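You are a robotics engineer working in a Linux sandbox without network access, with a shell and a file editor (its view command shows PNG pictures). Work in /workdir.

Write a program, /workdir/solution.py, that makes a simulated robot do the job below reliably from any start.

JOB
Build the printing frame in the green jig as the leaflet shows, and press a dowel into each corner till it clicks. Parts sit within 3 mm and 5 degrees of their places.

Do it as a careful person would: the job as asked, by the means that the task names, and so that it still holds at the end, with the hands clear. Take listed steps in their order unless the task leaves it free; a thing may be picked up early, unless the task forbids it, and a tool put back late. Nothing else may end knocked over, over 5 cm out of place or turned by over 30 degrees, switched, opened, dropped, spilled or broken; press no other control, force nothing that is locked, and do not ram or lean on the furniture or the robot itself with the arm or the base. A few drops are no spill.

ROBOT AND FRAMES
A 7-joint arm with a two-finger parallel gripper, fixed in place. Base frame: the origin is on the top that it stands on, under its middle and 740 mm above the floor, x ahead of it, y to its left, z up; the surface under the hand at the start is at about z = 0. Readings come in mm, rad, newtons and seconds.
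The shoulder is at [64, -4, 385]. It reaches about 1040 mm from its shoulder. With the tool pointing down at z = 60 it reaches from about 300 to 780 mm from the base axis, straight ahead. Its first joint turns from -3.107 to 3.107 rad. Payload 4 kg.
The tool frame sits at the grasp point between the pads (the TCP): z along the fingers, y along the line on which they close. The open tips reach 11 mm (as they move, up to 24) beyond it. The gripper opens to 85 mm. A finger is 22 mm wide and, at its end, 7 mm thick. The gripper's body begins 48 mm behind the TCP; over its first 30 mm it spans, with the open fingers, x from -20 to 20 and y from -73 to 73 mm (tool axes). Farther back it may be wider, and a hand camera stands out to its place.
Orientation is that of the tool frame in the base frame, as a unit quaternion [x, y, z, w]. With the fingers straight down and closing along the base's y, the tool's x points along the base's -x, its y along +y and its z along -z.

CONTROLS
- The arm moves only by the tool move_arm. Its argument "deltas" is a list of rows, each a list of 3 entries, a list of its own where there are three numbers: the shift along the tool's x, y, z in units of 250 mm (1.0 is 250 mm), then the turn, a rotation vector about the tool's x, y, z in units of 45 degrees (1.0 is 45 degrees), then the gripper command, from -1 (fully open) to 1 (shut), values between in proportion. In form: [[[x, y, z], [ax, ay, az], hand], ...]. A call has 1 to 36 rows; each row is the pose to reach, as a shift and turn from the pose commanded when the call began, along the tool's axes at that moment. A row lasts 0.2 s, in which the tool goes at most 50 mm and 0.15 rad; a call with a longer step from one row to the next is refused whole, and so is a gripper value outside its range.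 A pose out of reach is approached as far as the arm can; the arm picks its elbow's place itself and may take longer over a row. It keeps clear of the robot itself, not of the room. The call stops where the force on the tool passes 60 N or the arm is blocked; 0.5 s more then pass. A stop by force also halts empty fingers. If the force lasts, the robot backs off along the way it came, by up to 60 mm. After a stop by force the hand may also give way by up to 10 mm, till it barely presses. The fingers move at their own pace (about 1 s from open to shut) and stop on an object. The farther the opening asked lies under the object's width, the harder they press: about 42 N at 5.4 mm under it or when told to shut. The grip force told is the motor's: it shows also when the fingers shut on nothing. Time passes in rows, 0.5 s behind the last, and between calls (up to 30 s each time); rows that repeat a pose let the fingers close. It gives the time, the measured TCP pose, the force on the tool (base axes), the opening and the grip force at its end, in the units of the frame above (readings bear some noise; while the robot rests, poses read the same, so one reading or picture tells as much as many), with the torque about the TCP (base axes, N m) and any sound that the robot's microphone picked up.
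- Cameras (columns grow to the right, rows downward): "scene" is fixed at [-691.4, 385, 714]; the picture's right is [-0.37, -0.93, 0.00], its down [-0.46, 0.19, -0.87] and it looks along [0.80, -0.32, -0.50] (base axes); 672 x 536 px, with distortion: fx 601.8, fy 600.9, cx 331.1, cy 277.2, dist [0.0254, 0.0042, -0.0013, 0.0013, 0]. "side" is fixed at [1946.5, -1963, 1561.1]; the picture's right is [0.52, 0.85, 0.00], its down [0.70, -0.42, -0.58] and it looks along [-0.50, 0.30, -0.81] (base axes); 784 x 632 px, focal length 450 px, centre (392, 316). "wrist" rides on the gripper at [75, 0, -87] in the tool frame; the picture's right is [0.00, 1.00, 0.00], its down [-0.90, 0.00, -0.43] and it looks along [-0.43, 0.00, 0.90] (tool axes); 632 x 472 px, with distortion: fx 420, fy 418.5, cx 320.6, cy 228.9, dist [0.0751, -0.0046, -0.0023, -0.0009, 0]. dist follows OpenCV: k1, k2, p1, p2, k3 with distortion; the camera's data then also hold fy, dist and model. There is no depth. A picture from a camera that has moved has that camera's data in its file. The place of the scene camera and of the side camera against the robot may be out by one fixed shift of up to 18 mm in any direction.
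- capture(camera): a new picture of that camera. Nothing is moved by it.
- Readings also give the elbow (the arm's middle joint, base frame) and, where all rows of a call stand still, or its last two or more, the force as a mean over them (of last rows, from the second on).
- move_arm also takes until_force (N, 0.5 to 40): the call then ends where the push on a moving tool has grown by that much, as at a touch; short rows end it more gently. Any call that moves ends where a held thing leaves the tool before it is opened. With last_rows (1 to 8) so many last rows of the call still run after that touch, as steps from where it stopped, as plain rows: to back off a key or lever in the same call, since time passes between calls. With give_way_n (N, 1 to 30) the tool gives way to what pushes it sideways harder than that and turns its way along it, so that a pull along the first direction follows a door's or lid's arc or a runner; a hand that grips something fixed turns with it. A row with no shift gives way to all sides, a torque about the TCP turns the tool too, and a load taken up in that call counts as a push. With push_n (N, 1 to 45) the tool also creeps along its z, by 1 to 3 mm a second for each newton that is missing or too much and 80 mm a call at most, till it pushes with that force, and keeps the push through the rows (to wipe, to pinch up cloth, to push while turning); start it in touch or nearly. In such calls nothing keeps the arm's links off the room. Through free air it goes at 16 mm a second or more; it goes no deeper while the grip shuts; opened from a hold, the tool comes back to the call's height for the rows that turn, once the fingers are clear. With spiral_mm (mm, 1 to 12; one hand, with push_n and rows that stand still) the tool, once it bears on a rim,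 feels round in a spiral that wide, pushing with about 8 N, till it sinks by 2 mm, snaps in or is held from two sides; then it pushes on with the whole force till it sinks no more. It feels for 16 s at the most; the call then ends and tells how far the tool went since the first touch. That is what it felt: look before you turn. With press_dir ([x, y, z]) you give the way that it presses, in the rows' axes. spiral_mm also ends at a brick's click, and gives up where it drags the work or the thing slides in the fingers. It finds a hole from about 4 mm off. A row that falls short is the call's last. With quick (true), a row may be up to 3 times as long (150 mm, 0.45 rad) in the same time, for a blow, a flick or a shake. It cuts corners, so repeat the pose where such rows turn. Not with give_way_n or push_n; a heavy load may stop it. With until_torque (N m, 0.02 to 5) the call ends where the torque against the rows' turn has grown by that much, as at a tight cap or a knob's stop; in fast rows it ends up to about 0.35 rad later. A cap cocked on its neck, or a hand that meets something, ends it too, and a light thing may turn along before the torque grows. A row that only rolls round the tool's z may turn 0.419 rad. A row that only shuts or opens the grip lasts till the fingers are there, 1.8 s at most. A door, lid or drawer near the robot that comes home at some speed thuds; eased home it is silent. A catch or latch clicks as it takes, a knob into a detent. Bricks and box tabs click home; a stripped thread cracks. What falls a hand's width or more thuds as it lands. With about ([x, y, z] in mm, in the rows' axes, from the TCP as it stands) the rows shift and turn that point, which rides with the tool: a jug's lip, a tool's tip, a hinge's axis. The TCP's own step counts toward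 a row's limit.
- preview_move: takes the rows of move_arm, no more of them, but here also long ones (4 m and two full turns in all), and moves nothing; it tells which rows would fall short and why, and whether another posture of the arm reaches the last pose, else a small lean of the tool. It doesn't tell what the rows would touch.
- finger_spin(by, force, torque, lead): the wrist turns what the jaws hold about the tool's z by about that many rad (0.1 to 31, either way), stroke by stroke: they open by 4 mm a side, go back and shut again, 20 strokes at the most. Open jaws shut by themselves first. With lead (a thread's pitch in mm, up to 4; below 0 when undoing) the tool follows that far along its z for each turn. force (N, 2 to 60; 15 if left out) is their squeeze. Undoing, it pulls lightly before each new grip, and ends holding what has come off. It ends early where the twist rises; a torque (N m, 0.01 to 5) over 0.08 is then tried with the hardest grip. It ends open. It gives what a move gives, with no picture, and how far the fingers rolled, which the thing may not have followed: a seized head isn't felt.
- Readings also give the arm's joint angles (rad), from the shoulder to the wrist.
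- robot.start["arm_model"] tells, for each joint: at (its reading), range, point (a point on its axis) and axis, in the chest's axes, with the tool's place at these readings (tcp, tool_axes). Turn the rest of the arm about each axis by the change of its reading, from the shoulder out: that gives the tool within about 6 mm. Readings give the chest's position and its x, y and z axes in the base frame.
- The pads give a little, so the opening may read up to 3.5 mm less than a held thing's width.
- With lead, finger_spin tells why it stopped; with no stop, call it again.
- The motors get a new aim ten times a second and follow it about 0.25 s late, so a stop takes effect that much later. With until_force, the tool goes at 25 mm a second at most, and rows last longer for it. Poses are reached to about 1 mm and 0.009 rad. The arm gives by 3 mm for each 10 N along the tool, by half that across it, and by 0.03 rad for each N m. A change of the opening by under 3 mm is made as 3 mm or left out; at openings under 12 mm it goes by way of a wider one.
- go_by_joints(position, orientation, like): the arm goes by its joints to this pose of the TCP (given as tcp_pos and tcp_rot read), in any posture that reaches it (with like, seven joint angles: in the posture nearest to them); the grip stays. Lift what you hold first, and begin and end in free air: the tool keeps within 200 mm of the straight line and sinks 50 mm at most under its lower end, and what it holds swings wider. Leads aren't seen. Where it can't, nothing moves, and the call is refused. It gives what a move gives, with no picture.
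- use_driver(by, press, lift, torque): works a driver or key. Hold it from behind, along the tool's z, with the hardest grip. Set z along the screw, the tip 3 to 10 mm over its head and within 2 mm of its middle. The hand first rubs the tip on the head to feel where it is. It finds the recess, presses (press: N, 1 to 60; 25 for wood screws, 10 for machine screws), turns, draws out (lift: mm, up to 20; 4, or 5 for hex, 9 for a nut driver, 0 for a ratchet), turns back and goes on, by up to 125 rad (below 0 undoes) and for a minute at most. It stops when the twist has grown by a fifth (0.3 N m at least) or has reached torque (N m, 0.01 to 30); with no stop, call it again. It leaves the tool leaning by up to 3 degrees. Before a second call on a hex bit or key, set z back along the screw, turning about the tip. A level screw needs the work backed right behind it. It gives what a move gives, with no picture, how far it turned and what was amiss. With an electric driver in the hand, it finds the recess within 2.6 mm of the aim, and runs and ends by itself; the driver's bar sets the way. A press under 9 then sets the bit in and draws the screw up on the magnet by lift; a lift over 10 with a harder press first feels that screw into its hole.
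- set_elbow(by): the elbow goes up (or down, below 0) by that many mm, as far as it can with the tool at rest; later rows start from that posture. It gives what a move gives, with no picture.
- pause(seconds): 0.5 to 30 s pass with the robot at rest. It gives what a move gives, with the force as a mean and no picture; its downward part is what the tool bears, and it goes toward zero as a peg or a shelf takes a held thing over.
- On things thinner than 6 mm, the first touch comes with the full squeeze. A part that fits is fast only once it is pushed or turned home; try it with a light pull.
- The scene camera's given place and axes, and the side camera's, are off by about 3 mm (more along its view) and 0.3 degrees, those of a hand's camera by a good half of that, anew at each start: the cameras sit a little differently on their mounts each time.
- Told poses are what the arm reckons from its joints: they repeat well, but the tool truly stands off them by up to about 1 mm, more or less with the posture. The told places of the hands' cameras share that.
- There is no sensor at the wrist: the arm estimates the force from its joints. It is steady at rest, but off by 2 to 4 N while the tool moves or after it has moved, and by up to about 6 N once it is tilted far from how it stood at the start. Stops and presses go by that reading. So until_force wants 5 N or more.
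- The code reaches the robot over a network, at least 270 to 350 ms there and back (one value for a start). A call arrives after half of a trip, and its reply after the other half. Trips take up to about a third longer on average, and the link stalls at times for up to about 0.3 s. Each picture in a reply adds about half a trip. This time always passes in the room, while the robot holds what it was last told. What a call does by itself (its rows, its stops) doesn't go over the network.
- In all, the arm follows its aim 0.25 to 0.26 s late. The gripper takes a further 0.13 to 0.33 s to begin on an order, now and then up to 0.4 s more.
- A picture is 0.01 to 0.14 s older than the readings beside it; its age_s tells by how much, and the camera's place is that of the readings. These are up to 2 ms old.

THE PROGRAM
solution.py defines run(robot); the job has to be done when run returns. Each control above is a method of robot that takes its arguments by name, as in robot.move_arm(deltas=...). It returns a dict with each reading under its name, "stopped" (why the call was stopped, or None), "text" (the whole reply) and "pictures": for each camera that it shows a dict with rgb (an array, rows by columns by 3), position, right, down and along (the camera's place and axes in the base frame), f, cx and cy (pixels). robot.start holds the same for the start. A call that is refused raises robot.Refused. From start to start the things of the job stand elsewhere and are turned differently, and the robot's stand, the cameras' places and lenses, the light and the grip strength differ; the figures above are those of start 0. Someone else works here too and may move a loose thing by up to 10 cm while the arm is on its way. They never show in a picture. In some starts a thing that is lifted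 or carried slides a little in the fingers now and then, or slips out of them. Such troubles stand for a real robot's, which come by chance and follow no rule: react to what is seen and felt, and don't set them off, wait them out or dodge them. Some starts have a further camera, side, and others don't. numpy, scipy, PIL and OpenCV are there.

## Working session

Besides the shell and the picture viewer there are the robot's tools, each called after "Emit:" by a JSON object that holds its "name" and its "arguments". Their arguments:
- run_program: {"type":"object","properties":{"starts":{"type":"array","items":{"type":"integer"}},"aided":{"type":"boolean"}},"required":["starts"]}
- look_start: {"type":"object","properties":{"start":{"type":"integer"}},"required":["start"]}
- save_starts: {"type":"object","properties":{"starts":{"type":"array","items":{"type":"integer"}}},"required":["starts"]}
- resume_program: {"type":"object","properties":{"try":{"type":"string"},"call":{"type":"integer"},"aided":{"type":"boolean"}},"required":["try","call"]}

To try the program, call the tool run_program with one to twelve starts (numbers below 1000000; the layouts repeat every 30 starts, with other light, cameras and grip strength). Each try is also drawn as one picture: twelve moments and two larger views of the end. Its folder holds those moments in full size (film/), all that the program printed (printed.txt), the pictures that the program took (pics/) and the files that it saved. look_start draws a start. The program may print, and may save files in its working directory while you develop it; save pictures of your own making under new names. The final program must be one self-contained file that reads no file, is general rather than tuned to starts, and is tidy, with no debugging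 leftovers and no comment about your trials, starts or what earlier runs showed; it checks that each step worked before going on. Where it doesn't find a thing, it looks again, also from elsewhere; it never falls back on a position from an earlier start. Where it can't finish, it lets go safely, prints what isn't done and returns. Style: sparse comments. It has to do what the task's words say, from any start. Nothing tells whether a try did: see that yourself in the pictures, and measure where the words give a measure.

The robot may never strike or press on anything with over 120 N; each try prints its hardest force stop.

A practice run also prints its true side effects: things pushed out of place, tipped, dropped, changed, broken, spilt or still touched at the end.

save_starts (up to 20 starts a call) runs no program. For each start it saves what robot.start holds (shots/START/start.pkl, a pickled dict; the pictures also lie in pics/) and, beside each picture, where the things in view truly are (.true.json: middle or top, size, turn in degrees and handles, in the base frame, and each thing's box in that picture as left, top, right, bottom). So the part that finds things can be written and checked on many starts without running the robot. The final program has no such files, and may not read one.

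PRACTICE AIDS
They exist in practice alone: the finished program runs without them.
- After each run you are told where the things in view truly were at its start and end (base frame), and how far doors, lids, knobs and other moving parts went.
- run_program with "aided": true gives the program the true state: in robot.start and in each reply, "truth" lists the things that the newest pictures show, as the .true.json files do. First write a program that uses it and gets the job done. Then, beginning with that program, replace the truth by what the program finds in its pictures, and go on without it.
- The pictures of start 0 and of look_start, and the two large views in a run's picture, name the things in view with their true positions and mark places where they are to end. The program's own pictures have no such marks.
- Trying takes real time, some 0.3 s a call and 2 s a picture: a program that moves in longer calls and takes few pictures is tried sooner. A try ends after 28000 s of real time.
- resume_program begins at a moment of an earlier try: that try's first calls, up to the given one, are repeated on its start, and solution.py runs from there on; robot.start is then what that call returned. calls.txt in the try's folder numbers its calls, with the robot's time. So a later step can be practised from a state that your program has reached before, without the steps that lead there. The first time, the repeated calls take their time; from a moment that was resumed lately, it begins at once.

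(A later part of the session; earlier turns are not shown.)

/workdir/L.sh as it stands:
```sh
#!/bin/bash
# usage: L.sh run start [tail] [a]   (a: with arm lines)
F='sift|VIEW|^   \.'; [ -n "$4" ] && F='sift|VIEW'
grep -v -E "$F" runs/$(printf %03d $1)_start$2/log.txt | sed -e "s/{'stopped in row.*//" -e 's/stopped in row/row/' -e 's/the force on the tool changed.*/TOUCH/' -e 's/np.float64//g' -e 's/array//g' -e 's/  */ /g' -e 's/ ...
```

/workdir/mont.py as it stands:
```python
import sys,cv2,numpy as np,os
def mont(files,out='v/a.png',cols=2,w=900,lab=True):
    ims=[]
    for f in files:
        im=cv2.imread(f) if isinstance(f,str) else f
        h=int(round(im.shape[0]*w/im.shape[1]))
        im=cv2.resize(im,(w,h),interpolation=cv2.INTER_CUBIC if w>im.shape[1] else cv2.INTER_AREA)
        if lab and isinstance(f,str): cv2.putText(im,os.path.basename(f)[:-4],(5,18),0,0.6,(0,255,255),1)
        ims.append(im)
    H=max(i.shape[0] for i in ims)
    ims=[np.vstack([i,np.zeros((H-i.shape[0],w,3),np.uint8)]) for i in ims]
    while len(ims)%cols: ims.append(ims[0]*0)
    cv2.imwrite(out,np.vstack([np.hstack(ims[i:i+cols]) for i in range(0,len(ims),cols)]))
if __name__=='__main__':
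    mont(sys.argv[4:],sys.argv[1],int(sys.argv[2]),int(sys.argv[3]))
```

```bash
cd /workdir; grep -n STATE runs/018_start*/log.txt; ./L.sh 18 0 1000 | wc -l;  ./L.sh 18 0 1000 | awk '/STATE/{f=1} f' | head -130
```

```text
runs/018_start0/log.txt:825:STATE bars call 254
runs/018_start1/log.txt:901:STATE bars call 180
runs/018_start12/log.txt:386:STATE bars call 146
runs/018_start18/log.txt:395:STATE bars call 150
729
STATE bars call 254
rack fit ((0.9291044776119403), ([530.49, 240.97, 0.33]))
loose dowel [560.33 131.28 10.14] [153.9 80.45 2.1]
loose dowel [513.69 185.59 11.] [88.57 90. -0.05]
loose dowel [557.89 173.41 11.] [92.31 89.98 1.02]
loose dowel [512.29 187.05 20.21] [0.02 -9.51 -0.27]
loose dowel [541.16 345.79 11.] [-57.38 89.99 179.29]
loose dowel [537.72 339.23 20.49] [0. -1.2 -0.09]
===== dowel [([-136. , -86. , 40.5]), ([-136. , 86. , 40.5]), ([136. , -86. , 40.5]), ([136. , 86. , 40.5])]
choose [512.29 187.05 20.21] ((1.5), (0.0), 10.0, (26.0), ([0. , -0. , 27.41]), ([0.17, -0. , -0.99]), 1)
hover fit 0.62 0.52 [511.5 186.86 24.84] [-0.79 -0.19 4.63] [0.63 -0.73 0.11]
TROUBLE the dowel is not where it was
inspect jig 0.77 [257.74 200.6 -0.01] 92.36
check long bar 0.89 [1.15 1.03 0.03] [-1.15 -86.44 32.89]
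check long bar 0.85 [0.13 0.8 1.03] [0.13 86.76 33.89]
check short bar 0.94 [0.06 0.54 0.33] [-136.49 -0.06 33.22]
check short bar 0.95 [0.81 0.98 0.77] [135.49 0.81 33.6]
rack fit ((0.8115942028985508), ([530.62, 241.15, -0.55]))
loose dowel [560.33 131.28 10.14] [153.9 80.45 2.1]
loose dowel [513.69 185.59 11.] [88.57 90. -0.05]
loose dowel [557.89 173.41 11.] [92.31 89.98 1.02]
loose dowel [512.29 187.05 20.21] [0.02 -9.51 -0.27]
loose dowel [541.16 345.79 11.] [-57.38 89.99 179.29]
loose dowel [537.72 339.23 20.49] [0. -1.2 -0.09]
rack fit ((0.947565543071161), ([530.08, 240.46, 0.05]))
loose dowel [558.39 132.22 11.] [-27.01 90. 179.96]
loose dowel [513.01 186.3 11.] [-91.75 89.99 179.74]
loose dowel [555.72 131.44 23.84] [0.17 2.61 7.65]
loose dowel [513.41 182.75 19.76] [0.02 3.48 0.64]
loose dowel [558.2 174.03 11.] [-92.89 90. 179.9]
loose dowel [540.09 345.27 11.] [-57.48 89.99 179.97]
loose dowel [557.8 173.47 26.16] [-0.02 -2.13 0.87]
===== dowel [([-136. , -86. , 40.5]), ([-136. , 86. , 40.5]), ([136. , -86. , 40.5]), ([136. , 86. , 40.5])]
choose [558.2 174.03 11.] None
choose [557.8 173.47 26.16] ((1.3), (0.0), 10.0, (26.0), ([0. , -0. , 27.41]), ([0.04, 0.02, -1.]), 1)
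hover fit 0.55 0.60 [557.09 174.3 27.72] [-0.71 0.83 1.56] [-1.85 -5.65 -0.15]
choose [557.09 174.3 27.72] ((1.3), (0.0), 10.0, (26.0), ([0. , -0. , 27.41]), ([0.14, -0.02, -0.99]), 1)
hover fit 0.64 0.76 [557.35 176.04 22.95] [0.26 1.74 -4.77] [-2.02 6.2 -0.38]
choose [557.35 176.04 22.95] ((1.3), (0.0), 10.0, (26.0), ([0. , -0. , 27.41]), ([0.03, -0.05, -1.]), 1)
hover fit 0.63 0.48 [557.13 176.62 20.29] [-0.23 0.57 -2.66] [-0.69 0.17 -0.03]
TROUBLE the dowel is not where it was
inspect jig 0.87 [258.1 200.9 0.14] 92.30
check long bar 0.90 [0.68 0.99 0.18] [-0.68 -86.49 32.73]
check long bar 0.94 [1.42 0.77 0.85] [-1.42 86.63 33.7]
check short bar 0.96 [0.37 0.54 0.05] [-136.53 -0.37 32.87]
check short bar 0.91 [0.91 0.92 0.84] [135.52 0.91 33.7]
loose dowel [558.39 132.22 11.] [-27.01 90. 179.96]
loose dowel [513.01 186.3 11.] [-91.75 89.99 179.74]
loose dowel [555.72 131.44 23.84] [0.17 2.61 7.65]
loose dowel [513.41 182.75 19.76] [0.02 3.48 0.64]
loose dowel [558.2 174.03 11.] [-92.89 90. 179.9]
loose dowel [540.09 345.27 11.] [-57.48 89.99 179.97]
loose dowel [557.35 176.04 22.95] [-0.23 -1.58 -3.02]
rack fit ((0.9323308270676691), ([530.37, 241.46, -0.12]))
loose dowel [559.19 132.14 10.45] [153.57 79.69 2.43]
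loose dowel [540.1 345.56 11.] [-55.07 90. 179.99]
loose dowel [513.42 185.77 11.] [88.54 89.99 0.08]
loose dowel [513.56 188.33 21.27] [-0. -0.24 0.61]
loose dowel [539.49 342.22 22.89] [-0.2 -8.09 2.86]
loose dowel [556.59 178.56 21.36] [-0.04 -5.35 0.78]
loose dowel [558.19 173.97 11.] [95.57 89.99 -0.82]
===== dowel [([-136. , -86. , 40.5]), ([-136. , 86. , 40.5]), ([136. , -86. , 40.5]), ([136. , 86. , 40.5])]
choose [559.19 132.14 10.45] None
choose [539.49 342.22 22.89] ((1.3), (0.0), 10.0, (26.0), ([0. , -0. , 27.41]), ([0.14, 0.05, -0.99]), 1)
hover fit 0.49 0.33 [538.6 342.83 24.91] [-0.89 0.61 2.03] [-3.26 -2.72 -0.6]
TROUBLE the dowel is not where it was
inspect jig 0.77 [257.97 200.34 0.12] 92.30
check long bar 0.86 [1.26 0.76 1.48] [-1.26 -86.38 34.36]
check long bar 0.88 [0.22 0.86 0.52] [-0.22 86.8 33.4]
check short bar 0.94 [0.15 0.31 0.81] [-136.29 -0.15 33.63]
check short bar 0.95 [0.82 0.85 0.61] [135.7 0.81 33.46]
loose dowel [559.19 132.14 10.45] [153.57 79.69 2.43]
loose dowel [540.1 345.56 11.] [-55.07 90. 179.99]
loose dowel [513.42 185.77 11.] [88.54 89.99 0.08]
loose dowel [513.56 188.33 21.27] [-0. -0.24 0.61]
loose dowel [539.49 342.22 22.89] [-0.2 -8.09 2.86]
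loose dowel [556.59 178.56 21.36] [-0.04 -5.35 0.78]
loose dowel [558.19 173.97 11.] [95.57 89.99 -0.82]
rack fit ((0.9130434782608695), ([530.28, 240.86, 0.02]))
loose dowel [539.95 344.91 11.] [-56.53 89.99 179.84]
loose dowel [558.28 132.11 11.] [-26.58 89.99 179.51]
loose dowel [512.96 185.61 11.] [88.95 90. 1.13]
loose dowel [514.45 185.7 22.89] [0.08 7.59 1.24]
loose dowel [557.66 173.75 11.] [88.62 90. 0.16]
loose dowel [557.62 173.69 24.35] [0.01 0.44 2.09]
===== dowel [([-136. , -86. , 40.5]), ([-136. , 86. , 40.5]), ([136. , -86. , 40.5]), ([136. , 86. , 40.5])]
choose [558.28 132.11 11.] ((1.6), (0.5), 10.0, (26.0), ([-0.51, -0. , 26.69]), ([-0.58, 0.28, -0.77]), 3)
hover fit 0.90 0.91 [559.01 132.48 11.] [0.73 0.37 0.] [0.01 0.02 -0.41]
touch at False [0.68 -0.29 -0.67] 0.33
gauge dowel 0.95 19 [-0.03 -0.05 -0.6] [0.09 -0.2 -0.]
sight hole 0.97 162 [0.06 -0.62 -0.08] [-0.11 -0.17 -0.1]
aim change [-0.05 0.32 0.04] 8.78
peck 0 0 [0.35 0.2 0.16] [2. 3.5 -2.7]
left [0.15 -0.5 0.74] [2.1 4.9 -2.9]
match [-0.07 -0.96 -0.]
===== dowel [([-136. , -86. , 40.5]), ([-136. , 86. , 40.5]), ([136. , -86. , 40.5]), ([136. , 86. , 40.5])]
sight dowel 1.00 [-0.11 -1. 48.79] [0.01 -0.01 1.]
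press touch 0 [0.69 0.4 7.3] [0.8 -0.7 1.5]
pushed True -0.10 [1.3 0.1 8.9]
===== dowel [([-136. , 86. , 40.5]), ([136. , -86. , 40.5]), ([136. , 86. , 40.5])]
choose [512.96 185.61 11.] None
choose [514.45 185.7 22.89] ((1.7), (0.5), 10.0, (26.0), ([3.25, -0. , 30.04]), ([-0.3 , -0.44, -0.84]), 5)
hover fit 0.76 0.44 [513.92 184.85 16.05] [-0.53 -0.85 -6.83] [0.74 0.79 -0.08]
TROUBLE the dowel is not where it was
inspect jig 0.78 [257.92 200.42 0.14] 92.31
check long bar 0.87 [1.14 0.83 1.19] [-1.14 -86.49 34.08]
check long bar 0.88 [0.02 0.94 0.58] [0.02 86.84 33.46]
check short bar 0.84 [0.3 0.69 0.86] [-136.54 -0.3 33.68]
check short bar 0.92 [0.84 0.81 0.53] [135.74 0.84 33.39]
loose dowel [539.95 344.91 11.] [-56.53 89.99 179.84]
loose dowel [512.96 185.61 11.] [88.95 90. 1.13]
loose dowel [514.45 185.7 22.89] [0.08 7.59 1.24]
loose dowel [557.66 173.75 11.] [88.62 90. 0.16]
loose dowel [557.62 173.69 24.35] [0.01 0.44 2.09]
rack fit ((0.9501915708812261), ([530.03, 241.2 , -0.33]))
loose dowel [513.23 183.09 22.14] [0.04 2.28 1.92]
loose dowel [512.81 186.38 11.] [88.58 90. -0.3]
loose dowel [539.75 345.43 11.] [-57.02 89.98 179.35]
loose dowel [557.38 174.41 11.] [-88.21 90. 179.87]
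===== dowel [([-136. , 86. , 40.5]), ([136. , -86. , 40.5]), ([136. , 86. , 40.5])]
choose [557.38 174.41 11.] None
choose [539.75 345.43 11.] None
choose [512.81 186.38 11.] None
choose [513.23 183.09 22.14] ((1.7), (0.5), 10.0, (26.0), ([3.25, -0. , 30.04]), ([-0.53, 0.03, -0.84]), 4)
hover fit 0.39 0.10 [513.08 181.72 23.11] [-0.15 -1.38 0.97] [0.15 0.35 0.01]
TROUBLE the dowel is not where it was
inspect jig 0.74 [257.85 200.38 0.13] 92.30
check long bar 0.87 [0.77 0.78 0.62] [-0.77 -86.5 33.51]
check long bar 0.88 [0.17 0.87 0.58] [0.17 86.77 33.46]
check short bar 0.84 [0.34 0.62 0.92] [-136.49 -0.34 33.73]
```

```bash
cd /workdir; ./L.sh 18 0 1000 | awk '/STATE/{f=1} f' | grep -v -E '^loose|^check|^rack fit|^inspect' | tail -n 75 | cut -c1-130
```

```text
choose [513.5 185.46 23.04] ((1.7), (0.5), 10.0, (26.0), ([3.25, -0. , 30.04]), ([-0.54, 0.06, -0.84]), 4)
hover fit 0.46 0.11 [513.51 184.84 22.37] [0.01 -0.62 -0.66] [1.71 0.05 -0.07]
TROUBLE the dowel is not where it was
===== dowel [([-136. , 86. , 40.5]), ([136. , -86. , 40.5]), ([136. , 86. , 40.5])]
choose [539.91 345.21 11.] None
choose [555.05 173.26 23.96] ((1.7), (0.5), 10.0, (26.0), ([3.25, -0. , 30.04]), ([-0.5 , 0.02, -0.87]), 4)
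hover fit 0.28 0.10 [554.89 174.6 25.96] [-0.16 1.34 2.] [2.86 0.1 0.]
TROUBLE the dowel is not where it was
===== dowel [([-136. , 86. , 40.5]), ([136. , -86. , 40.5]), ([136. , 86. , 40.5])]
choose [539.66 345.72 11.] None
choose [512.52 186.53 11.] None
choose [557.43 174.43 11.] None
choose [539.66 345.72 11.] None
choose [512.52 186.53 11.] None
choose [557.43 174.43 11.] None
choose [539.66 345.72 11.] None
choose [512.52 186.53 11.] None
choose [557.43 174.43 11.] None
choose [539.66 345.72 11.] ((2.7), (1.7), 34.0, (49.0), ([3.31, 0. , 20.07]), ([0.21, 0.15, -0.97]), 6)
hover fit 0.85 0.89 [540.17 344.8 11.] [0.5 -0.93 0.] [-0.01 -0. 0.86]
touch at True [0.17 -0.25 -2.34] 2.27
===== dowel [([-136. , 86. , 40.5]), ([136. , -86. , 40.5]), ([136. , 86. , 40.5])]
choose [258.05 200.96 25.] None
choose [257.56 201.39 38.07] ((1.4), (0.5), 10.0, (26.0), ([3.25, -0. , 30.04]), ([-0.49, 0.01, -0.87]), 4)
hover fit 0.40 0.16 [257.39 201.08 39.62] [-0.17 -0.31 1.54] [1.64 2.84 0.05]
TROUBLE the dowel is not where it was
===== dowel [([-136. , 86. , 40.5]), ([136. , -86. , 40.5]), ([136. , 86. , 40.5])]
choose [257.63 200.45 25.] ((0.7), (0.0), 10.0, (26.0), ([-0.75, -0. , 27.6]), ([-0.38, 0.59, -0.71]), 1)
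hover fit 0.96 1.00 [258.08 200.13 25.01] [0.45 -0.32 0.] [-0.02 -0.01 -0.19]
touch at True [0.38 0.04 0.74] 0.31
refused it found no way there; nothing moved [0.48 0.61 0.03 2.21 1.43 0.09 -0.23]
refused it found no way there; nothing moved [0.34 0.62 -0.12 2.18 1.29 0.22 -0.22]
refused it found no way there; nothing moved [0.24 0.62 -0.14 2.18 1.3 0.24 -0.28]
refused it found no way there; nothing moved [0.14 0.62 -0.17 2.19 1.29 0.25 -0.32]
refused it found no way there; nothing moved [0.48 0.6 0.02 2.21 1.6 0. -0.42]
TROUBLE there is no way for the arm
===== dowel [([-136. , 86. , 40.5]), ([136. , -86. , 40.5]), ([136. , 86. , 40.5])]
choose [255.58 249.89 25.] None
choose [255.54 248.24 36.64] ((1.4), (0.5), 10.0, (26.0), ([3.25, -0. , 30.04]), ([-0.44, 0.08, -0.89]), 4)
hover fit 0.48 0.18 [255.19 247.57 38.18] [-0.35 -0.67 1.55] [0.51 -2.63 -0.21]
TROUBLE the dowel is not where it was
===== dowel [([-136. , 86. , 40.5]), ([136. , -86. , 40.5]), ([136. , 86. , 40.5])]
choose [254.76 250.22 25.] ((0.7), (0.0), 10.0, (26.0), ([-0.75, -0. , 27.6]), ([-0.63, 0.33, -0.71]), 1)
hover fit 0.90 0.84 [255.7 249.58 25.01] [0.93 -0.65 0.01] [-0.01 -0.03 -0.34]
touch at True [0.46 0.16 0.64] 0.31
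refused it found no way there; nothing moved [0.59 0.67 -0.05 2.05 1.41 0.03 -0.16]
refused it found no way there; nothing moved [0.36 0.7 -0.3 2.03 1.31 0.26 -0.17]
refused it found no way there; nothing moved [0.49 0.65 -0.33 2.07 1.01 0.45 -0.11]
refused it found no way there; nothing moved [0.29 0.7 -0.29 2.03 1.3 0.26 -0.21]
refused it found no way there; nothing moved [0.5 0.68 -0.09 2.03 1.49 -0.01 -0.32]
TROUBLE there is no way for the arm
===== dowel [([-136. , 86. , 40.5]), ([136. , -86. , 40.5]), ([136. , 86. , 40.5])]
choose [254.45 250.59 25.] ((0.7), (0.0), 10.0, (26.0), ([-0.75, -0. , 27.6]), ([-0.62, 0.34, -0.71]), 1)
hover fit 0.94 0.92 [256. 250.83 25.01] [1.55 0.24 0.01] [-0.01 -0.03 0.31]
touch at True [0.48 -0.27 0.53] 0.31
refused it found no way there; nothing moved [0.59 0.67 -0.05 2.05 1.4 0.02 -0.16]
refused it found no way there; nothing moved [0.36 0.7 -0.3 2.03 1.31 0.26 -0.17]
refused it found no way there; nothing moved [0.49 0.65 -0.33 2.07 1. 0.45 -0.11]
refused it found no way there; nothing moved [0.29 0.7 -0.29 2.03 1.3 0.26 -0.22]
refused it found no way there; nothing moved [0.5 0.69 -0.09 2.03 1.49 -0.02 -0.31]
TROUBLE there is no way for the arm
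===== dowel [([-136. , 86. , 40.5]), ([136. , -86. , 40.5]), ([136. , 86. , 40.5])]
choose [259.29 251.97 41.83] ((1.5), (0.5), 10.0, (26.0), ([3.25, -0. , 30.04]), ([-0.57, -0.15, -0.81]), 4)
hover fit 0.45 0.29 [257.38 253.03 35.97] [-1.91 1.05 -5.86] [-1.83 -1.59 0.44]
TROUBLE the dowel is not where it was
===== dowel [([-136. , 86. , 40.5]), ([136. , -86. , 40.5]), ([136. , 86. , 40.5])]
choose [255.02 251.6 25.] ((0.7), (0.0), 10.0, (26.0), ([-0.75, -0. , 27.6]), ([-0.62, 0.33, -0.71]), 1)
hover fit 0.94 0.88 [256.09 250.81 25.01] [1.07 -0.79 0.01] [-0.02 -0.03 -0.25]
touch at True [0.54 0.55 0.54] 0.31
refused it found no way there; nothing moved [0.59 0.67 -0.05 2.04 1.41 0.02 -0.16]
refused it found no way there; nothing moved [0.36 0.7 -0.31 2.03 1.31 0.26 -0.17]
refused it found no way there; nothing moved [0.28 0.7 -0.29 2.03 1.3 0.26 -0.22]
refused it found no way there; nothing moved [0.49 0.65 -0.33 2.07 1.01 0.45 -0.12]
refused it found no way there; nothing moved [0.5 0.69 -0.09 2.03 1.49 -0.02 -0.32]
TROUBLE there is no way for the arm
```

```bash
cd /workdir; ./L.sh 18 0 1000 | awk '/STATE/{exit} 1' | grep -v -E '^loose|^rack fit|^inspect|^jig in' | awk '/===== short/{f=1} f' | cut -c1-130 | head -80
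```

```text
===== short bar [([-136. , 0. , 32.9]), ([136. , 0. , 32.9])]
choose [595.97 246.79 18.64] ((1.6), (0.5), 28.0, (46.0), ([-27.54, 0. , 28.96]), ([-0.02, 0.21, -0.98]), 3)
hover fit 1.00 1.00 [596.23 247.08 18.39] [0.25 0.29 -0.26] [-0.28 -0.03 -0.01]
gauge 1.00 96 [0.18 0.98 1.43] [0.18 0.61 -0.92] [0.48 -0.29 -0.21]
gauge 0.99 95 [0.02 0.21 1.47] [-0.02 -0.1 0.78] [0.1 0.39 0.06]
gauge 1.00 97 [0.06 0.02 0.4] [0.06 0.02 -0.16] [0.16 -0.14 0.]
line up [0.23 1.12 1.29]
gauge 1.00 97 [0.01 0.04 0.02] [0.01 0.03 -0.] [0.21 -0.01 0.01]
line up [0.13 0.24 0.63]
gauge 1.00 103 [0.28 0.31 6.37] [0.17 -0.13 -1.75] [-0.32 -2.65 0.1]
set down 0 [0.25 0.13 13.59]
gauge 1.00 114 [0.13 0.04 2.34] [0.11 -0.04 -0.42] [-0.11 -1.11 -0.]
set down 1.40 [0.53 0.86 14.22]
gauge 0.99 113 [0.01 0.1 0.12] [-0.01 0.05 0.02] [0.43 -0.06 0.03]
set down 2.40 [1.15 0.48 14.48]
check long bar 1.00 [0.74 0.71 0.67] [0.74 -85.58 33.52]
check long bar 1.00 [0.84 0.88 0.56] [0.84 86.41 33.43]
gauge 0.98 113 [0.07 0.02 0.14] [0.07 0.01 0.1] [-0.06 -0.03 -0.01]
gauge 0.95 111 [0.06 0.08 0.08] [-0.06 0.07 -0.06] [0.38 -0.01 -0.01]
line up [1.16 0.86 0.42]
gauge 0.96 111 [0.01 0.04 0.02] [0.01 0.04 0.01] [0.22 -0.01 -0.]
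line up [1.18 0.45 0.59]
gauge 1.00 96 [0.34 0.27 8.66] [-0.12 0.05 2.1] [-0.04 3.76 -0.13]
set down 0 [2.72 0.9 14.73]
gauge 1.00 97 [0.05 0.04 0.77] [-0.05 -0. 0.19] [0.04 0.33 0.02]
set down 1.40 [2.79 0.8 14.77]
gauge 0.99 94 [0.02 0.08 0.7] [-0.02 0.05 0.27] [0.33 0.25 -0.02]
set down 2.40 [2.04 0.92 14.87]
check long bar 1.00 [0.76 0.81 0.56] [0.76 -85.57 33.42]
check long bar 1.00 [0.79 0.86 0.56] [0.79 86.74 33.42]
gauge 1.00 99 [0.07 0.18 4.26] [0.03 -0.07 -1.21] [-0.45 -1.75 0.05]
gauge 1.00 99 [0. 0.01 0.03] [0. 0.01 0.] [0.08 -0.01 -0.]
gauge 1.00 100 [0.04 0.01 0.48] [0.04 -0.01 -0.21] [0.01 -0.16 0.]
line up [0.39 0.77 0.41]
gauge 0.99 99 [0.03 0.01 0.05] [0.03 -0. 0.02] [-0.05 -0.02 0.]
line up [1.2 0.92 0.23]
gauge 1.00 93 [0.41 0.19 8.44] [-0.21 0.05 2.1] [0.14 3.64 -0.09]
set down 0 [2.34 1.3 14.78]
gauge 0.95 87 [0.04 0.04 1.32] [-0.03 0.02 0.37] [0.12 0.55 -0.01]
set down 1.40 [2.51 1.54 15.31]
gauge 1.00 93 [0.18 0.08 3.03] [0.14 0. -0.46] [-0.17 -1.47 -0.05]
set down 2.40 [0.37 1.8 7.09]
check long bar 1.00 [0.79 0.55 0.22] [0.79 -86.11 33.08]
check long bar 1.00 [0.8 0.73 0.24] [0.8 86.25 33.11]
TROUBLE the short bar did not go into its place
check long bar 1.00 [0.77 0.53 0.55] [0.77 -86.1 33.43]
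check long bar 0.99 [0.78 0.81 0.52] [0.78 86.33 33.39]
===== short bar [([-136. , 0. , 32.9]), ([136. , 0. , 32.9])]
choose [257.74 199.74 33.86] ((1.8), (0.5), 28.0, (46.0), ([-27.54, 0. , 28.96]), ([-0.07, -0.2 , -0.98]), 4)
hover fit 0.97 1.00 [257.65 200.35 33.99] [-0.09 0.61 0.13] [-0.25 -0.96 0.06]
gauge 1.00 98 [0.14 0.29 1.54] [0.14 0.08 -0.99] [-1.17 -0.32 0.12]
gauge 1.00 96 [0.11 0.09 1.31] [0.11 0.08 0.73] [-0.15 0.33 -0.01]
gauge 1.00 97 [0.07 0.05 0.48] [0.07 0.03 -0.19] [0.14 -0.16 -0.01]
line up [0.07 1.42 1.31]
gauge 0.98 94 [0.01 0.05 0.1] [-0.01 -0.02 0.04] [-0.05 0.04 0.02]
line up [0.41 1.23 0.44]
gauge 0.98 88 [0.54 0.08 8.73] [-0.31 -0.03 2.02] [0.71 3.85 -0.05]
set down 0 [0.58 0.7 14.17]
gauge 1.00 93 [0.29 0.15 4.93] [0.21 0.14 -0.82] [0.48 -2.36 0.]
set down 1.40 [0.02 0.91 2.89]
check long bar 0.93 [0.67 0.89 0.63] [0.67 -85.62 33.5]
check long bar 0.99 [0.94 1.08 0.25] [0.94 86.74 33.13]
check short bar 0.94 [0.18 1.03 0.81] [-135.27 -0.18 33.61]
===== short bar [([136. , 0. , 32.9])]
choose [658.1 251.91 17.31] ((0.7), (0.0), 28.0, (46.0), ([-28. , 0. , 20.84]), ([-0., 0., -1.]), 1)
hover fit 0.99 0.99 [657.67 252.62 18.26] [-0.43 0.71 0.95] [-0.21 0.69 -0.03]
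gauge 0.85 67 [0.08 0.36 2.98] [-0.07 0.1 -1.66] [-0.71 -0.76 0.15]
gauge 0.87 69 [0.4 0.46 0.63] [0.4 0.19 0.13] [-0.16 -0.29 -0.16]
gauge 0.88 67 [0.14 0.26 1.51] [0.14 -0.16 0.79] [-0.39 0.42 0.06]
line up [0.43 0.53 0.69]
gauge 0.93 68 [0.02 0.15 0.93] [-0.02 -0.07 -0.02] [-0.52 -0.52 -0.04]
set down 0 [0.31 0.66 12.39]
gauge 0.98 74 [0.3 0.24 7.] [-0.12 0.07 -1.06] [0.2 -3.4 -0.09]
set down 1.40 [0.3 0.98 14.04]
gauge 1.00 72 [0.25 0.23 5.36] [-0.17 0.05 1.26] [0.08 2.35 -0.1]
set down 2.40 [0.51 1.66 3.08]
check long bar 0.89 [1.01 0.97 0.07] [-1.01 -86.42 32.95]
check long bar 0.86 [0.07 0.8 1.05] [0.07 86.79 33.91]
check short bar 0.94 [0.04 0.5 0.38] [-136.47 -0.04 33.27]
check short bar 0.94 [0.87 0.89 0.66] [135.58 0.87 33.51]
```

```bash
cd /workdir; ./L.sh 18 0 4000 a | awk '/===== short/{f=1} f' | grep -v -E '^loose|^rack fit|^inspect' | cut -c1-150 | sed -n 14,82p
```

```text
gauge 0.99 95 [0.02 0.21 1.47] [-0.02 -0.1 0.78] [0.1 0.39 0.06]
 . 222.10 [296.7 66.7 84.3] [-0.21 -0.02 -0.98] F [1.2 1.2 0.6] w 27.90 
gauge 1.00 97 [0.06 0.02 0.4] [0.06 0.02 -0.16] [0.16 -0.14 0.]
jig in hand view 0.94 34 [0.62 -0.36 0.33] [-0. 0.07 0.06]
line up [0.23 1.12 1.29]
 . 223.80 [296.8 66.6 83.1] [-0.21 -0.02 -0.98] F [1.2 1.3 -0.5] w 27.90 
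gauge 1.00 97 [0.01 0.04 0.02] [0.01 0.03 -0.] [0.21 -0.01 0.01]
jig in hand view 0.98 45 [0.39 -0.71 0.23] [0. 0.06 -0.05]
line up [0.13 0.24 0.63]
 . 227.50 [297.5 67.5 72.5] [-0.21 -0.02 -0.98] F [-0.1 -0.3 -1.6] w 27.90 
 . 228.70 [296.7 67.4 67.3] [-0.21 -0.02 -0.98] F [0.7 0. -2.7] w 27.90 
 . 230.20 [297. 67.2 66.6] [-0.21 -0.02 -0.98] F [0.9 -0.3 -1.] w 27.90 row 3: TOUCH
gauge 1.00 103 [0.28 0.31 6.37] [0.17 -0.13 -1.75] [-0.32 -2.65 0.1]
jig in hand view 0.98 49 [0.79 -0.67 0.51] [0.01 0.13 -0.02]
set down 0 [0.25 0.13 13.59]
 . 236.60 [296.8 67. 66.5] [-0.21 -0.02 -0.98] F [-0.4 0.4 3.4] w 27.90 
 . 238.10 [295.8 66.4 65.4] [-0.21 -0.02 -0.98] F [-0.5 1.1 0.1] w 27.90 row 3: TOUCH
gauge 1.00 114 [0.13 0.04 2.34] [0.11 -0.04 -0.42] [-0.11 -1.11 -0.]
jig in hand view 0.98 49 [0.76 -0.36 0.24] [0.01 0.14 -0.02]
set down 1.40 [0.53 0.86 14.22]
 . 244.60 [297.2 66.4 65.6] [-0.2 -0.02 -0.98] F [-0.2 -1.3 4.3] w 27.90 
 . 245.90 [296.7 66.7 65.7] [-0.2 -0.02 -0.98] F [0.2 0. -0.8] w 27.90 row 2: TOUCH
gauge 0.99 113 [0.01 0.1 0.12] [-0.01 0.05 0.02] [0.43 -0.06 0.03]
jig in hand view 0.96 50 [0.48 -0.32 0.16] [0.01 0.12 -0.01]
set down 2.40 [1.15 0.48 14.48]
 . 248.90 [296.2 67.8 138.4] [-0.21 -0.02 -0.98] F [0.3 3. -0.9] w 27.90 
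 . 251.60 [322.1 98.2 234.7] [-0.09 -0.2 -0.98] F [0.7 0.9 -3.4] w 27.90 
 . 254.10 [293.6 200.9 330.7] [0.02 -0. -1.] F [1.1 -0.3 -1.9] w 27.90 
check long bar 1.00 [0.74 0.71 0.67] [0.74 -85.58 33.52]
check long bar 1.00 [0.84 0.88 0.56] [0.84 86.41 33.43]
 . 258.00 [297.3 68.2 135.5] [-0.27 -0.03 -0.96] F [1.5 2. -1.7] w 27.90 
gauge 0.98 113 [0.07 0.02 0.14] [0.07 0.01 0.1] [-0.06 -0.03 -0.01]
 . 260.40 [296.4 67.9 83.7] [-0.27 -0.03 -0.96] F [0.7 1.2 0.] w 27.90 
gauge 0.95 111 [0.06 0.08 0.08] [-0.06 0.07 -0.06] [0.38 -0.01 -0.01]
jig in hand view 1.00 38 [-0.05 1.88 0.24] [0.05 0.03 0.09]
line up [1.16 0.86 0.42]
 . 262.00 [296.5 66.8 83.8] [-0.27 -0.03 -0.96] F [0.3 0.9 -1.1] w 27.90 
gauge 0.96 111 [0.01 0.04 0.02] [0.01 0.04 0.01] [0.22 -0.01 -0.]
jig in hand view 0.73 24 [0.32 1.58 0.26] [0.05 0.04 0.01]
line up [1.18 0.45 0.59]
 . 263.60 [295.2 67.2 83.4] [-0.27 -0.04 -0.96] F [0.1 0.9 -0.9] w 27.90 
 . 266.70 [295.6 67.3 72.1] [-0.27 -0.03 -0.96] F [2. -0.1 -0.8] w 27.90 
 . 268.00 [295.1 66.6 67.9] [-0.27 -0.03 -0.96] F [1.7 1.1 0.5] w 27.90 
 . 269.80 [295.6 66.5 61.1] [-0.28 -0.03 -0.96] F [1.8 1.9 1.3] w 27.90 row 5: TOUCH
 . 271.20 [295.1 66.9 61.1] [-0.28 -0.03 -0.96] F [1.1 1.4 1.2] w 27.90 row 3: TOUCH
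gauge 1.00 96 [0.34 0.27 8.66] [-0.12 0.05 2.1] [-0.04 3.76 -0.13]
jig in hand view 0.98 47 [0.47 -0.2 0.02] [-0.04 0.14 0.02]
set down 0 [2.72 0.9 14.73]
 . 277.60 [294.9 66.7 61.] [-0.27 -0.03 -0.96] F [1.4 2.2 2.] w 27.90 
 . 278.80 [294.9 67. 61.] [-0.27 -0.03 -0.96] F [1.6 2.5 -0.7] w 27.90 row 2: TOUCH
gauge 1.00 97 [0.05 0.04 0.77] [-0.05 -0. 0.19] [0.04 0.33 0.02]
jig in hand view 1.00 48 [0.29 -0.01 0.3] [-0. 0.15 0.05]
set down 1.40 [2.79 0.8 14.77]
 . 285.30 [295.9 67.3 60.9] [-0.27 -0.04 -0.96] F [3.5 1.8 1.1] w 27.90 
 . 286.60 [295.5 67.5 60.8] [-0.27 -0.03 -0.96] F [2.1 2.5 0.8] w 27.90 row 2: TOUCH
gauge 0.99 94 [0.02 0.08 0.7] [-0.02 0.05 0.27] [0.33 0.25 -0.02]
jig in hand view 0.98 49 [0.37 -0.07 -0.01] [-0.04 0.14 0.02]
set down 2.40 [2.04 0.92 14.87]
 . 289.40 [297.4 68.4 138.5] [-0.27 -0.03 -0.96] F [0. 1.5 -0.9] w 27.90 
 . 292.90 [293.3 201.5 330.7] [0.02 -0. -1.] F [0.2 -1.8 -2.4] w 27.90 
check long bar 1.00 [0.76 0.81 0.56] [0.76 -85.57 33.42]
check long bar 1.00 [0.79 0.86 0.56] [0.79 86.74 33.42]
 . 296.10 [320.3 94.1 232.5] [-0.09 -0.23 -0.97] F [-1.4 1.8 -2.1] w 27.90 
 . 298.60 [295.7 69.2 135.8] [-0.2 -0.04 -0.98] F [1.4 -0.1 -1.8] w 27.90 
gauge 1.00 99 [0.07 0.18 4.26] [0.03 -0.07 -1.21] [-0.45 -1.75 0.05]
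 . 300.40 [296.7 69. 135.7] [-0.23 -0.03 -0.97] F [-0.5 -0.4 -1.1] w 27.90 
gauge 1.00 99 [0. 0.01 0.03] [0. 0.01 0.] [0.08 -0.01 -0.]
 . 302.80 [296.4 67.6 84.2] [-0.23 -0.03 -0.97] F [1. 1.3 -1.4] w 27.90 
gauge 1.00 100 [0.04 0.01 0.48] [0.04 -0.01 -0.21] [0.01 -0.16 0.]
```

```bash
cd /workdir; grep -n -B3 -A1 "no way" runs/018_start0/calls.txt | cut -c1-330 | head -20; grep -n -B6 -m1 "refused" runs/018_start0/log.txt | cut -c1-200; tail -5 runs/018_start0/calls.txt | cut -c1-300
```

```text
1903-   . 1110.70 [268.7 184.2  45.8] [-0.38  0.59 -0.71] F [ 4.7 -0.6  2.4] w 26.00 stopped in row 6: the force on the tool changed by as much as was aske {'stopped in row 6': "the force on the tool 
1904-   . 1112.30 [268.7 184.2  45.8] [-0.38  0.59 -0.71] F [ 4.6 -0.2  2. ] w 26.00 stopped in row 4: the force on the tool changed by as much as was aske {'stopped in row 4': "the force on the tool 
1905-touch at True [0.38 0.04 0.74] 0.31
1906-   . 1114.00 [268.4 184.2  46.1] [-0.38  0.59 -0.71] F [3.7 0.5 3.5] w 9.90  
1907-   . 1116.40 [268.2 184.7 124.9] [-0.39  0.59 -0.71] F [ 2.3 -0.5  0.1] w 9.90  
1908-   . 1120.50 [383.4 174.1 133.7] [ 0.01  0.23 -0.97] F [ 1.4 -1.1 -0.2] w 9.90  
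1909:refused it found no way there; nothing moved [ 0.48  0.61  0.03  2.21  1.43  0.09 -0.23]
632 1339.6 s move_arm
633 1341.3 s move_arm
634 1342.9 s move_arm
635 1345.6 s move_arm
636 1348.8 s go_by_joints
```

```bash
cd /workdir; grep -n "VIEW\|set down\|line up\|=====" runs/018_start0/log.txt | sed -n 22,50p | cut -c1-120; ls runs/018_start0/pics | sort -n | sed -n 20,36p; diff <(sed -n '/def tuck_in/,/def put_bar/p' src/75_bars.py) <(sed -n '/def tuck_in/,/def put_bar/p' src_014/75_bars.py) | head -60
```

```text
226:set down 1.40 [ 0.32  2.53 11.62]
229:VIEW 18 [341.64 260.85  57.17] axis [-0.01  0.01 -1.  ] w 27.90
232:set down 2.40 [0.27 1.5  5.75]
235:VIEW 19 [293.21 200.24 330.76] axis [ 0.02 -0.   -1.  ] w 27.90
238:VIEW 20 [342.6  259.95 135.57] axis [-0.    0.03 -1.  ] w 27.90
241:VIEW 21 [342.01 260.15  72.18] axis [-0.    0.03 -1.  ] w 27.90
244:line up [0.3  0.44 0.33]
246:VIEW 22 [342.32 260.88  56.07] axis [-0.    0.03 -1.  ] w 27.90
249:set down 0 [0.32 0.57 3.1 ]
254:VIEW 23 [293.12 200.92 331.05] axis [ 0.02 -0.   -1.  ] w 85.10
257:===== long bar [array([ 0. , 86. , 32.9])]
262:VIEW 24 [-39.32 370.94 120.23] axis [-0. -0. -1.] w 46.40
269:VIEW 25 [-40.26 470.85 120.64] axis [-0. -0. -1.] w 27.90
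273:VIEW 26 [170.27 253.95 136.97] axis [-0.01 -0.   -1.  ] w 27.90
276:VIEW 27 [170.08 256.   136.26] axis [ 0.   -0.07 -1.  ] w 27.90
279:VIEW 28 [169.61 255.34  73.51] axis [ 0.   -0.07 -1.  ] w 27.90
282:line up [ 0.63  0.33 15.31]
284:VIEW 29 [169.89 257.43  73.24] axis [-0.   -0.14 -0.99] w 27.90
287:line up [0.52 0.26 1.02]
290:VIEW 30 [169.89 257.41  56.7 ] axis [ 0.   -0.14 -0.99] w 27.90
293:set down 0 [0.29 1.23 1.44]
299:VIEW 31 [293.21 200.84 331.34] axis [ 0.02 -0.   -1.  ] w 85.10
303:===== short bar [array([-136. ,    0. ,   32.9]), array([136. ,   0. ,  32.9])]
307:VIEW 32 [598.82 214.5  121.58] axis [-0.02  0.21 -0.98] w 46.40
314:VIEW 33 [598.98 215.21 121.76] axis [-0.02  0.21 -0.98] w 27.90
318:VIEW 34 [296.71  67.28 136.9 ] axis [-0.22 -0.02 -0.98] w 27.90
321:VIEW 35 [296.72  66.57  85.01] axis [-0.21 -0.02 -0.98] w 27.90
324:line up [0.23 1.12 1.29]
326:VIEW 36 [296.91  66.39  83.76] axis [-0.21 -0.02 -0.98] w 27.90
024_wrist.png
028_wrist.json
028_wrist.png
031_wrist.json
031_wrist.png
035_wrist.json
035_wrist.png
042_wrist.json
042_wrist.png
050_wrist.json
050_wrist.png
054_wrist.json
054_wrist.png
056_wrist.json
056_wrist.png
058_wrist.json
058_wrist.png
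1,32d0
<     def tuck_in(self, goal, tool):
<         """Lowers one end of a short bar and moves it up to its long bar, so that the other end has room."""
<         ways = []
<         for end in (-1, 1):
<             corner = shift(end * (SHORT.length / 2 - LAP))
<             way = [goal @ shift(end * along, 0, height) @ corner @ turn(y=end * slope * DEG) @ inv(corner) @ tool
<                    for along, height, slope in ((-2.5, 28, 0), (-2.5, 18, 4.5), (1, 18, 4.5), (1, 17, 0))]
<             if len(self.planner.follow(way, self.arm.q)[0]):
<                 ways.append((min(least_gap(self.arm.spheres(), way, self.planner.fixed()), 15) - norm(way[1] - way[3]).sum() / 100, way))
<         if ways and max(gap for gap, _ in ways) > 1:
<             self.arm.path(max(ways, key=lambda way: way[0])[1], 3)
<             self.arm.touch(goal @ shift(0, 0, 12) @ tool, 7, 3)
< 
<     def seat_bar(self, slot, goal, height):
<         """Sets the bar down from that height; False where it does not go down to its place."""
<         tool = inv(raised(goal, height)) @ self.arm.aim
<         if slot.shape is SHORT:
<             self.tuck_in(goal, tool)
<         for radius in (0, 1.4, 2.4):
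<             if radius:
<                 self.arm.wiggle(radius, 1.5)
<             self.arm.touch(raised(goal, -1) @ tool, 7, 3)
<             bar, seen = self.sight_bar(slot)
<             off = misfit(slot.shape, goal if seen is None else seen, bar)
<             log("set down", radius, off)
<             if off[2] < 4.5:
<                 if seen is not None and slot.shape is SHORT and 0.9 < off[1] < 6:
<                     self.arm.line(levelled(seen) @ inv(levelled(bar)) @ self.arm.aim, 1.5)
<                 return True
<         return False
< 
<     def put_bar(self, slot):
```

```bash
cd /workdir; F=($(ls runs/018_start0/pics/*wrist.png | sort -t/ -k4 -n)); python3 mont.py v/a.png 3 620 ${F[31]} ${F[36]} ${F[37]} ${F[42]} ${F[43]} ${F[44]}; grep -n "VIEW\|set down\|line up\|=====" runs/018_start0/log.txt | sed -n 50,66p | cut -c1-120;  ./L.sh 18 0 4000 | sed -n '/===== long/,/===== short/p' | grep -v -E '^loose|^rack|^inspect' | cut -c1-120 | head -40
```

```text
326:VIEW 36 [296.91  66.39  83.76] axis [-0.21 -0.02 -0.98] w 27.90
329:line up [0.13 0.24 0.63]
333:VIEW 37 [296.99  67.22  67.47] axis [-0.21 -0.02 -0.98] w 27.90
336:set down 0 [ 0.25  0.13 13.59]
339:VIEW 38 [296.    66.57  65.94] axis [-0.21 -0.02 -0.98] w 27.90
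342:set down 1.40 [ 0.53  0.86 14.22]
345:VIEW 39 [297.21  66.55  66.04] axis [-0.21 -0.02 -0.98] w 27.90
348:set down 2.40 [ 1.15  0.48 14.48]
352:VIEW 40 [293.41 200.92 331.22] axis [ 0.02 -0.01 -1.  ] w 27.90
357:VIEW 41 [297.36  68.23 135.75] axis [-0.27 -0.03 -0.96] w 27.90
360:VIEW 42 [296.56  67.4   84.35] axis [-0.27 -0.03 -0.96] w 27.90
363:line up [1.16 0.86 0.42]
365:VIEW 43 [296.74  66.82  84.27] axis [-0.28 -0.04 -0.96] w 27.90
368:line up [1.18 0.45 0.59]
374:VIEW 44 [294.98  66.8   61.52] axis [-0.28 -0.04 -0.96] w 27.90
377:set down 0 [ 2.72  0.9  14.73]
380:VIEW 45 [294.8   66.71  61.61] axis [-0.27 -0.04 -0.96] w 27.90
===== long bar [([0. , -86. , 32.9]), ([0. , 86. , 32.9])]
choose [27.1 316.57 20.86] ((1.1), (0.0), 28.0, (46.0), ([-56. , 0. , 20.84]), ([-0.01, 0.01, -1.]), 1)
hover fit 0.92 1.00 [26.27 316.18 19.24] [-0.84 -0.39 -1.62] [-0.71 0.12 0.06]
gauge 0.89 64 [0.65 0.59 3.17] [-0.64 -0.14 -1.62] [-0.56 0.59 0.17]
gauge 1.00 70 [0.13 0.36 0.87] [0.13 0.2 -0.07] [0.04 -0.3 -0.06]
gauge 1.00 67 [0.03 0.09 0.66] [0.02 0.07 0.48] [-0.03 0.07 -0.01]
jig in hand view 0.85 17 [0.55 0.06 0.39] [-0.05 -0.02 0.07]
line up [0.65 0.55 1.15]
gauge 1.00 67 [0.02 0.03 0.12] [-0.02 0.01 0.06] [0.02 0.02 -0.01]
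jig in hand view 0.95 19 [0.49 -0. 0.32] [-0.04 -0.01 0.08]
line up [0.48 1.11 0.53]
gauge 1.00 67 [0.13 0.33 6.28] [-0.06 0.12 1.75] [0.67 1.73 -0.09]
jig in hand view 1.00 21 [0.31 -0.02 -0.35] [0.02 0.03 0.02]
set down 0 [0.21 2.17 11.97]
gauge 1.00 64 [0.04 0.2 1.67] [-0.03 0.07 0.61] [0.03 0.4 -0.05]
jig in hand view 1.00 21 [0.52 -0. -0.02] [-0. 0.01 0.05]
set down 1.40 [0.32 2.53 11.62]
gauge 1.00 67 [0.04 0.48 2.95] [0.02 -0.15 -0.78] [-0.25 -0.83 0.12]
jig in hand view 1.00 22 [0.59 -0.06 -0.34] [0.06 0.02 0.03]
set down 2.40 [0.27 1.5 5.75]
gauge 1.00 67 [0. 0.1 0.72] [0. -0.04 -0.5] [0.05 -0.08 -0.02]
gauge 1.00 67 [0.01 0.09 0.57] [0.01 0.07 0.45] [-0.04 0.05 -0.01]
jig in hand view 0.90 18 [-0.02 0.08 0.4] [-0.05 -0.02 0.05]
line up [0.3 0.44 0.33]
gauge 1.00 67 [0.01 0.02 0.1] [-0.01 0.01 -0.02] [0.1 -0.03 0.]
jig in hand view 0.77 17 [0.78 -0.61 -1.41] [0.13 0.08 -0.12]
set down 0 [0.32 0.57 3.1]
check long bar 1.00 [0.64 0.62 0.58] [0.64 -86.44 33.42]
===== long bar [([0. , 86. , 32.9])]
choose [-39.25 315.01 18.66] ((2.0), (0.0), 28.0, (46.0), ([-56. , 0. , 20.84]), ([-0.01, -0. , -1.]), 8)
hover fit 0.98 1.00 [-39.69 314.9 18.91] [-0.45 -0.1 0.25] [0.03 0.04 -0.03]
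gauge 0.90 66 [0.81 0.24 2.28] [-0.81 -0.02 -2.15] [-0.25 -0.05 0.08]
gauge 1.00 78 [0.55 0.48 13.14] [0.24 0.23 -3.46] [0.15 -3.7 -0.09]
gauge 1.00 78 [0. 0.03 0.5] [0. -0.01 -0.19] [-0.04 -0.12 0.01]
gauge 1.00 84 [0.78 0.18 15.97] [0.35 0.09 -4.68] [-0.02 -4.32 -0.04]
jig in hand view 0.80 16 [0.15 0.34 0.56] [0.03 -0.03 -0.01]
line up [0.63 0.33 15.31]
gauge 1.00 83 [0. 0.03 0.33] [-0. 0.01 0.08] [-0. 0.1 -0.01]
jig in hand view 0.95 19 [0.13 0.18 0.76] [0.03 -0. -0.03]
line up [0.52 0.26 1.02]
```

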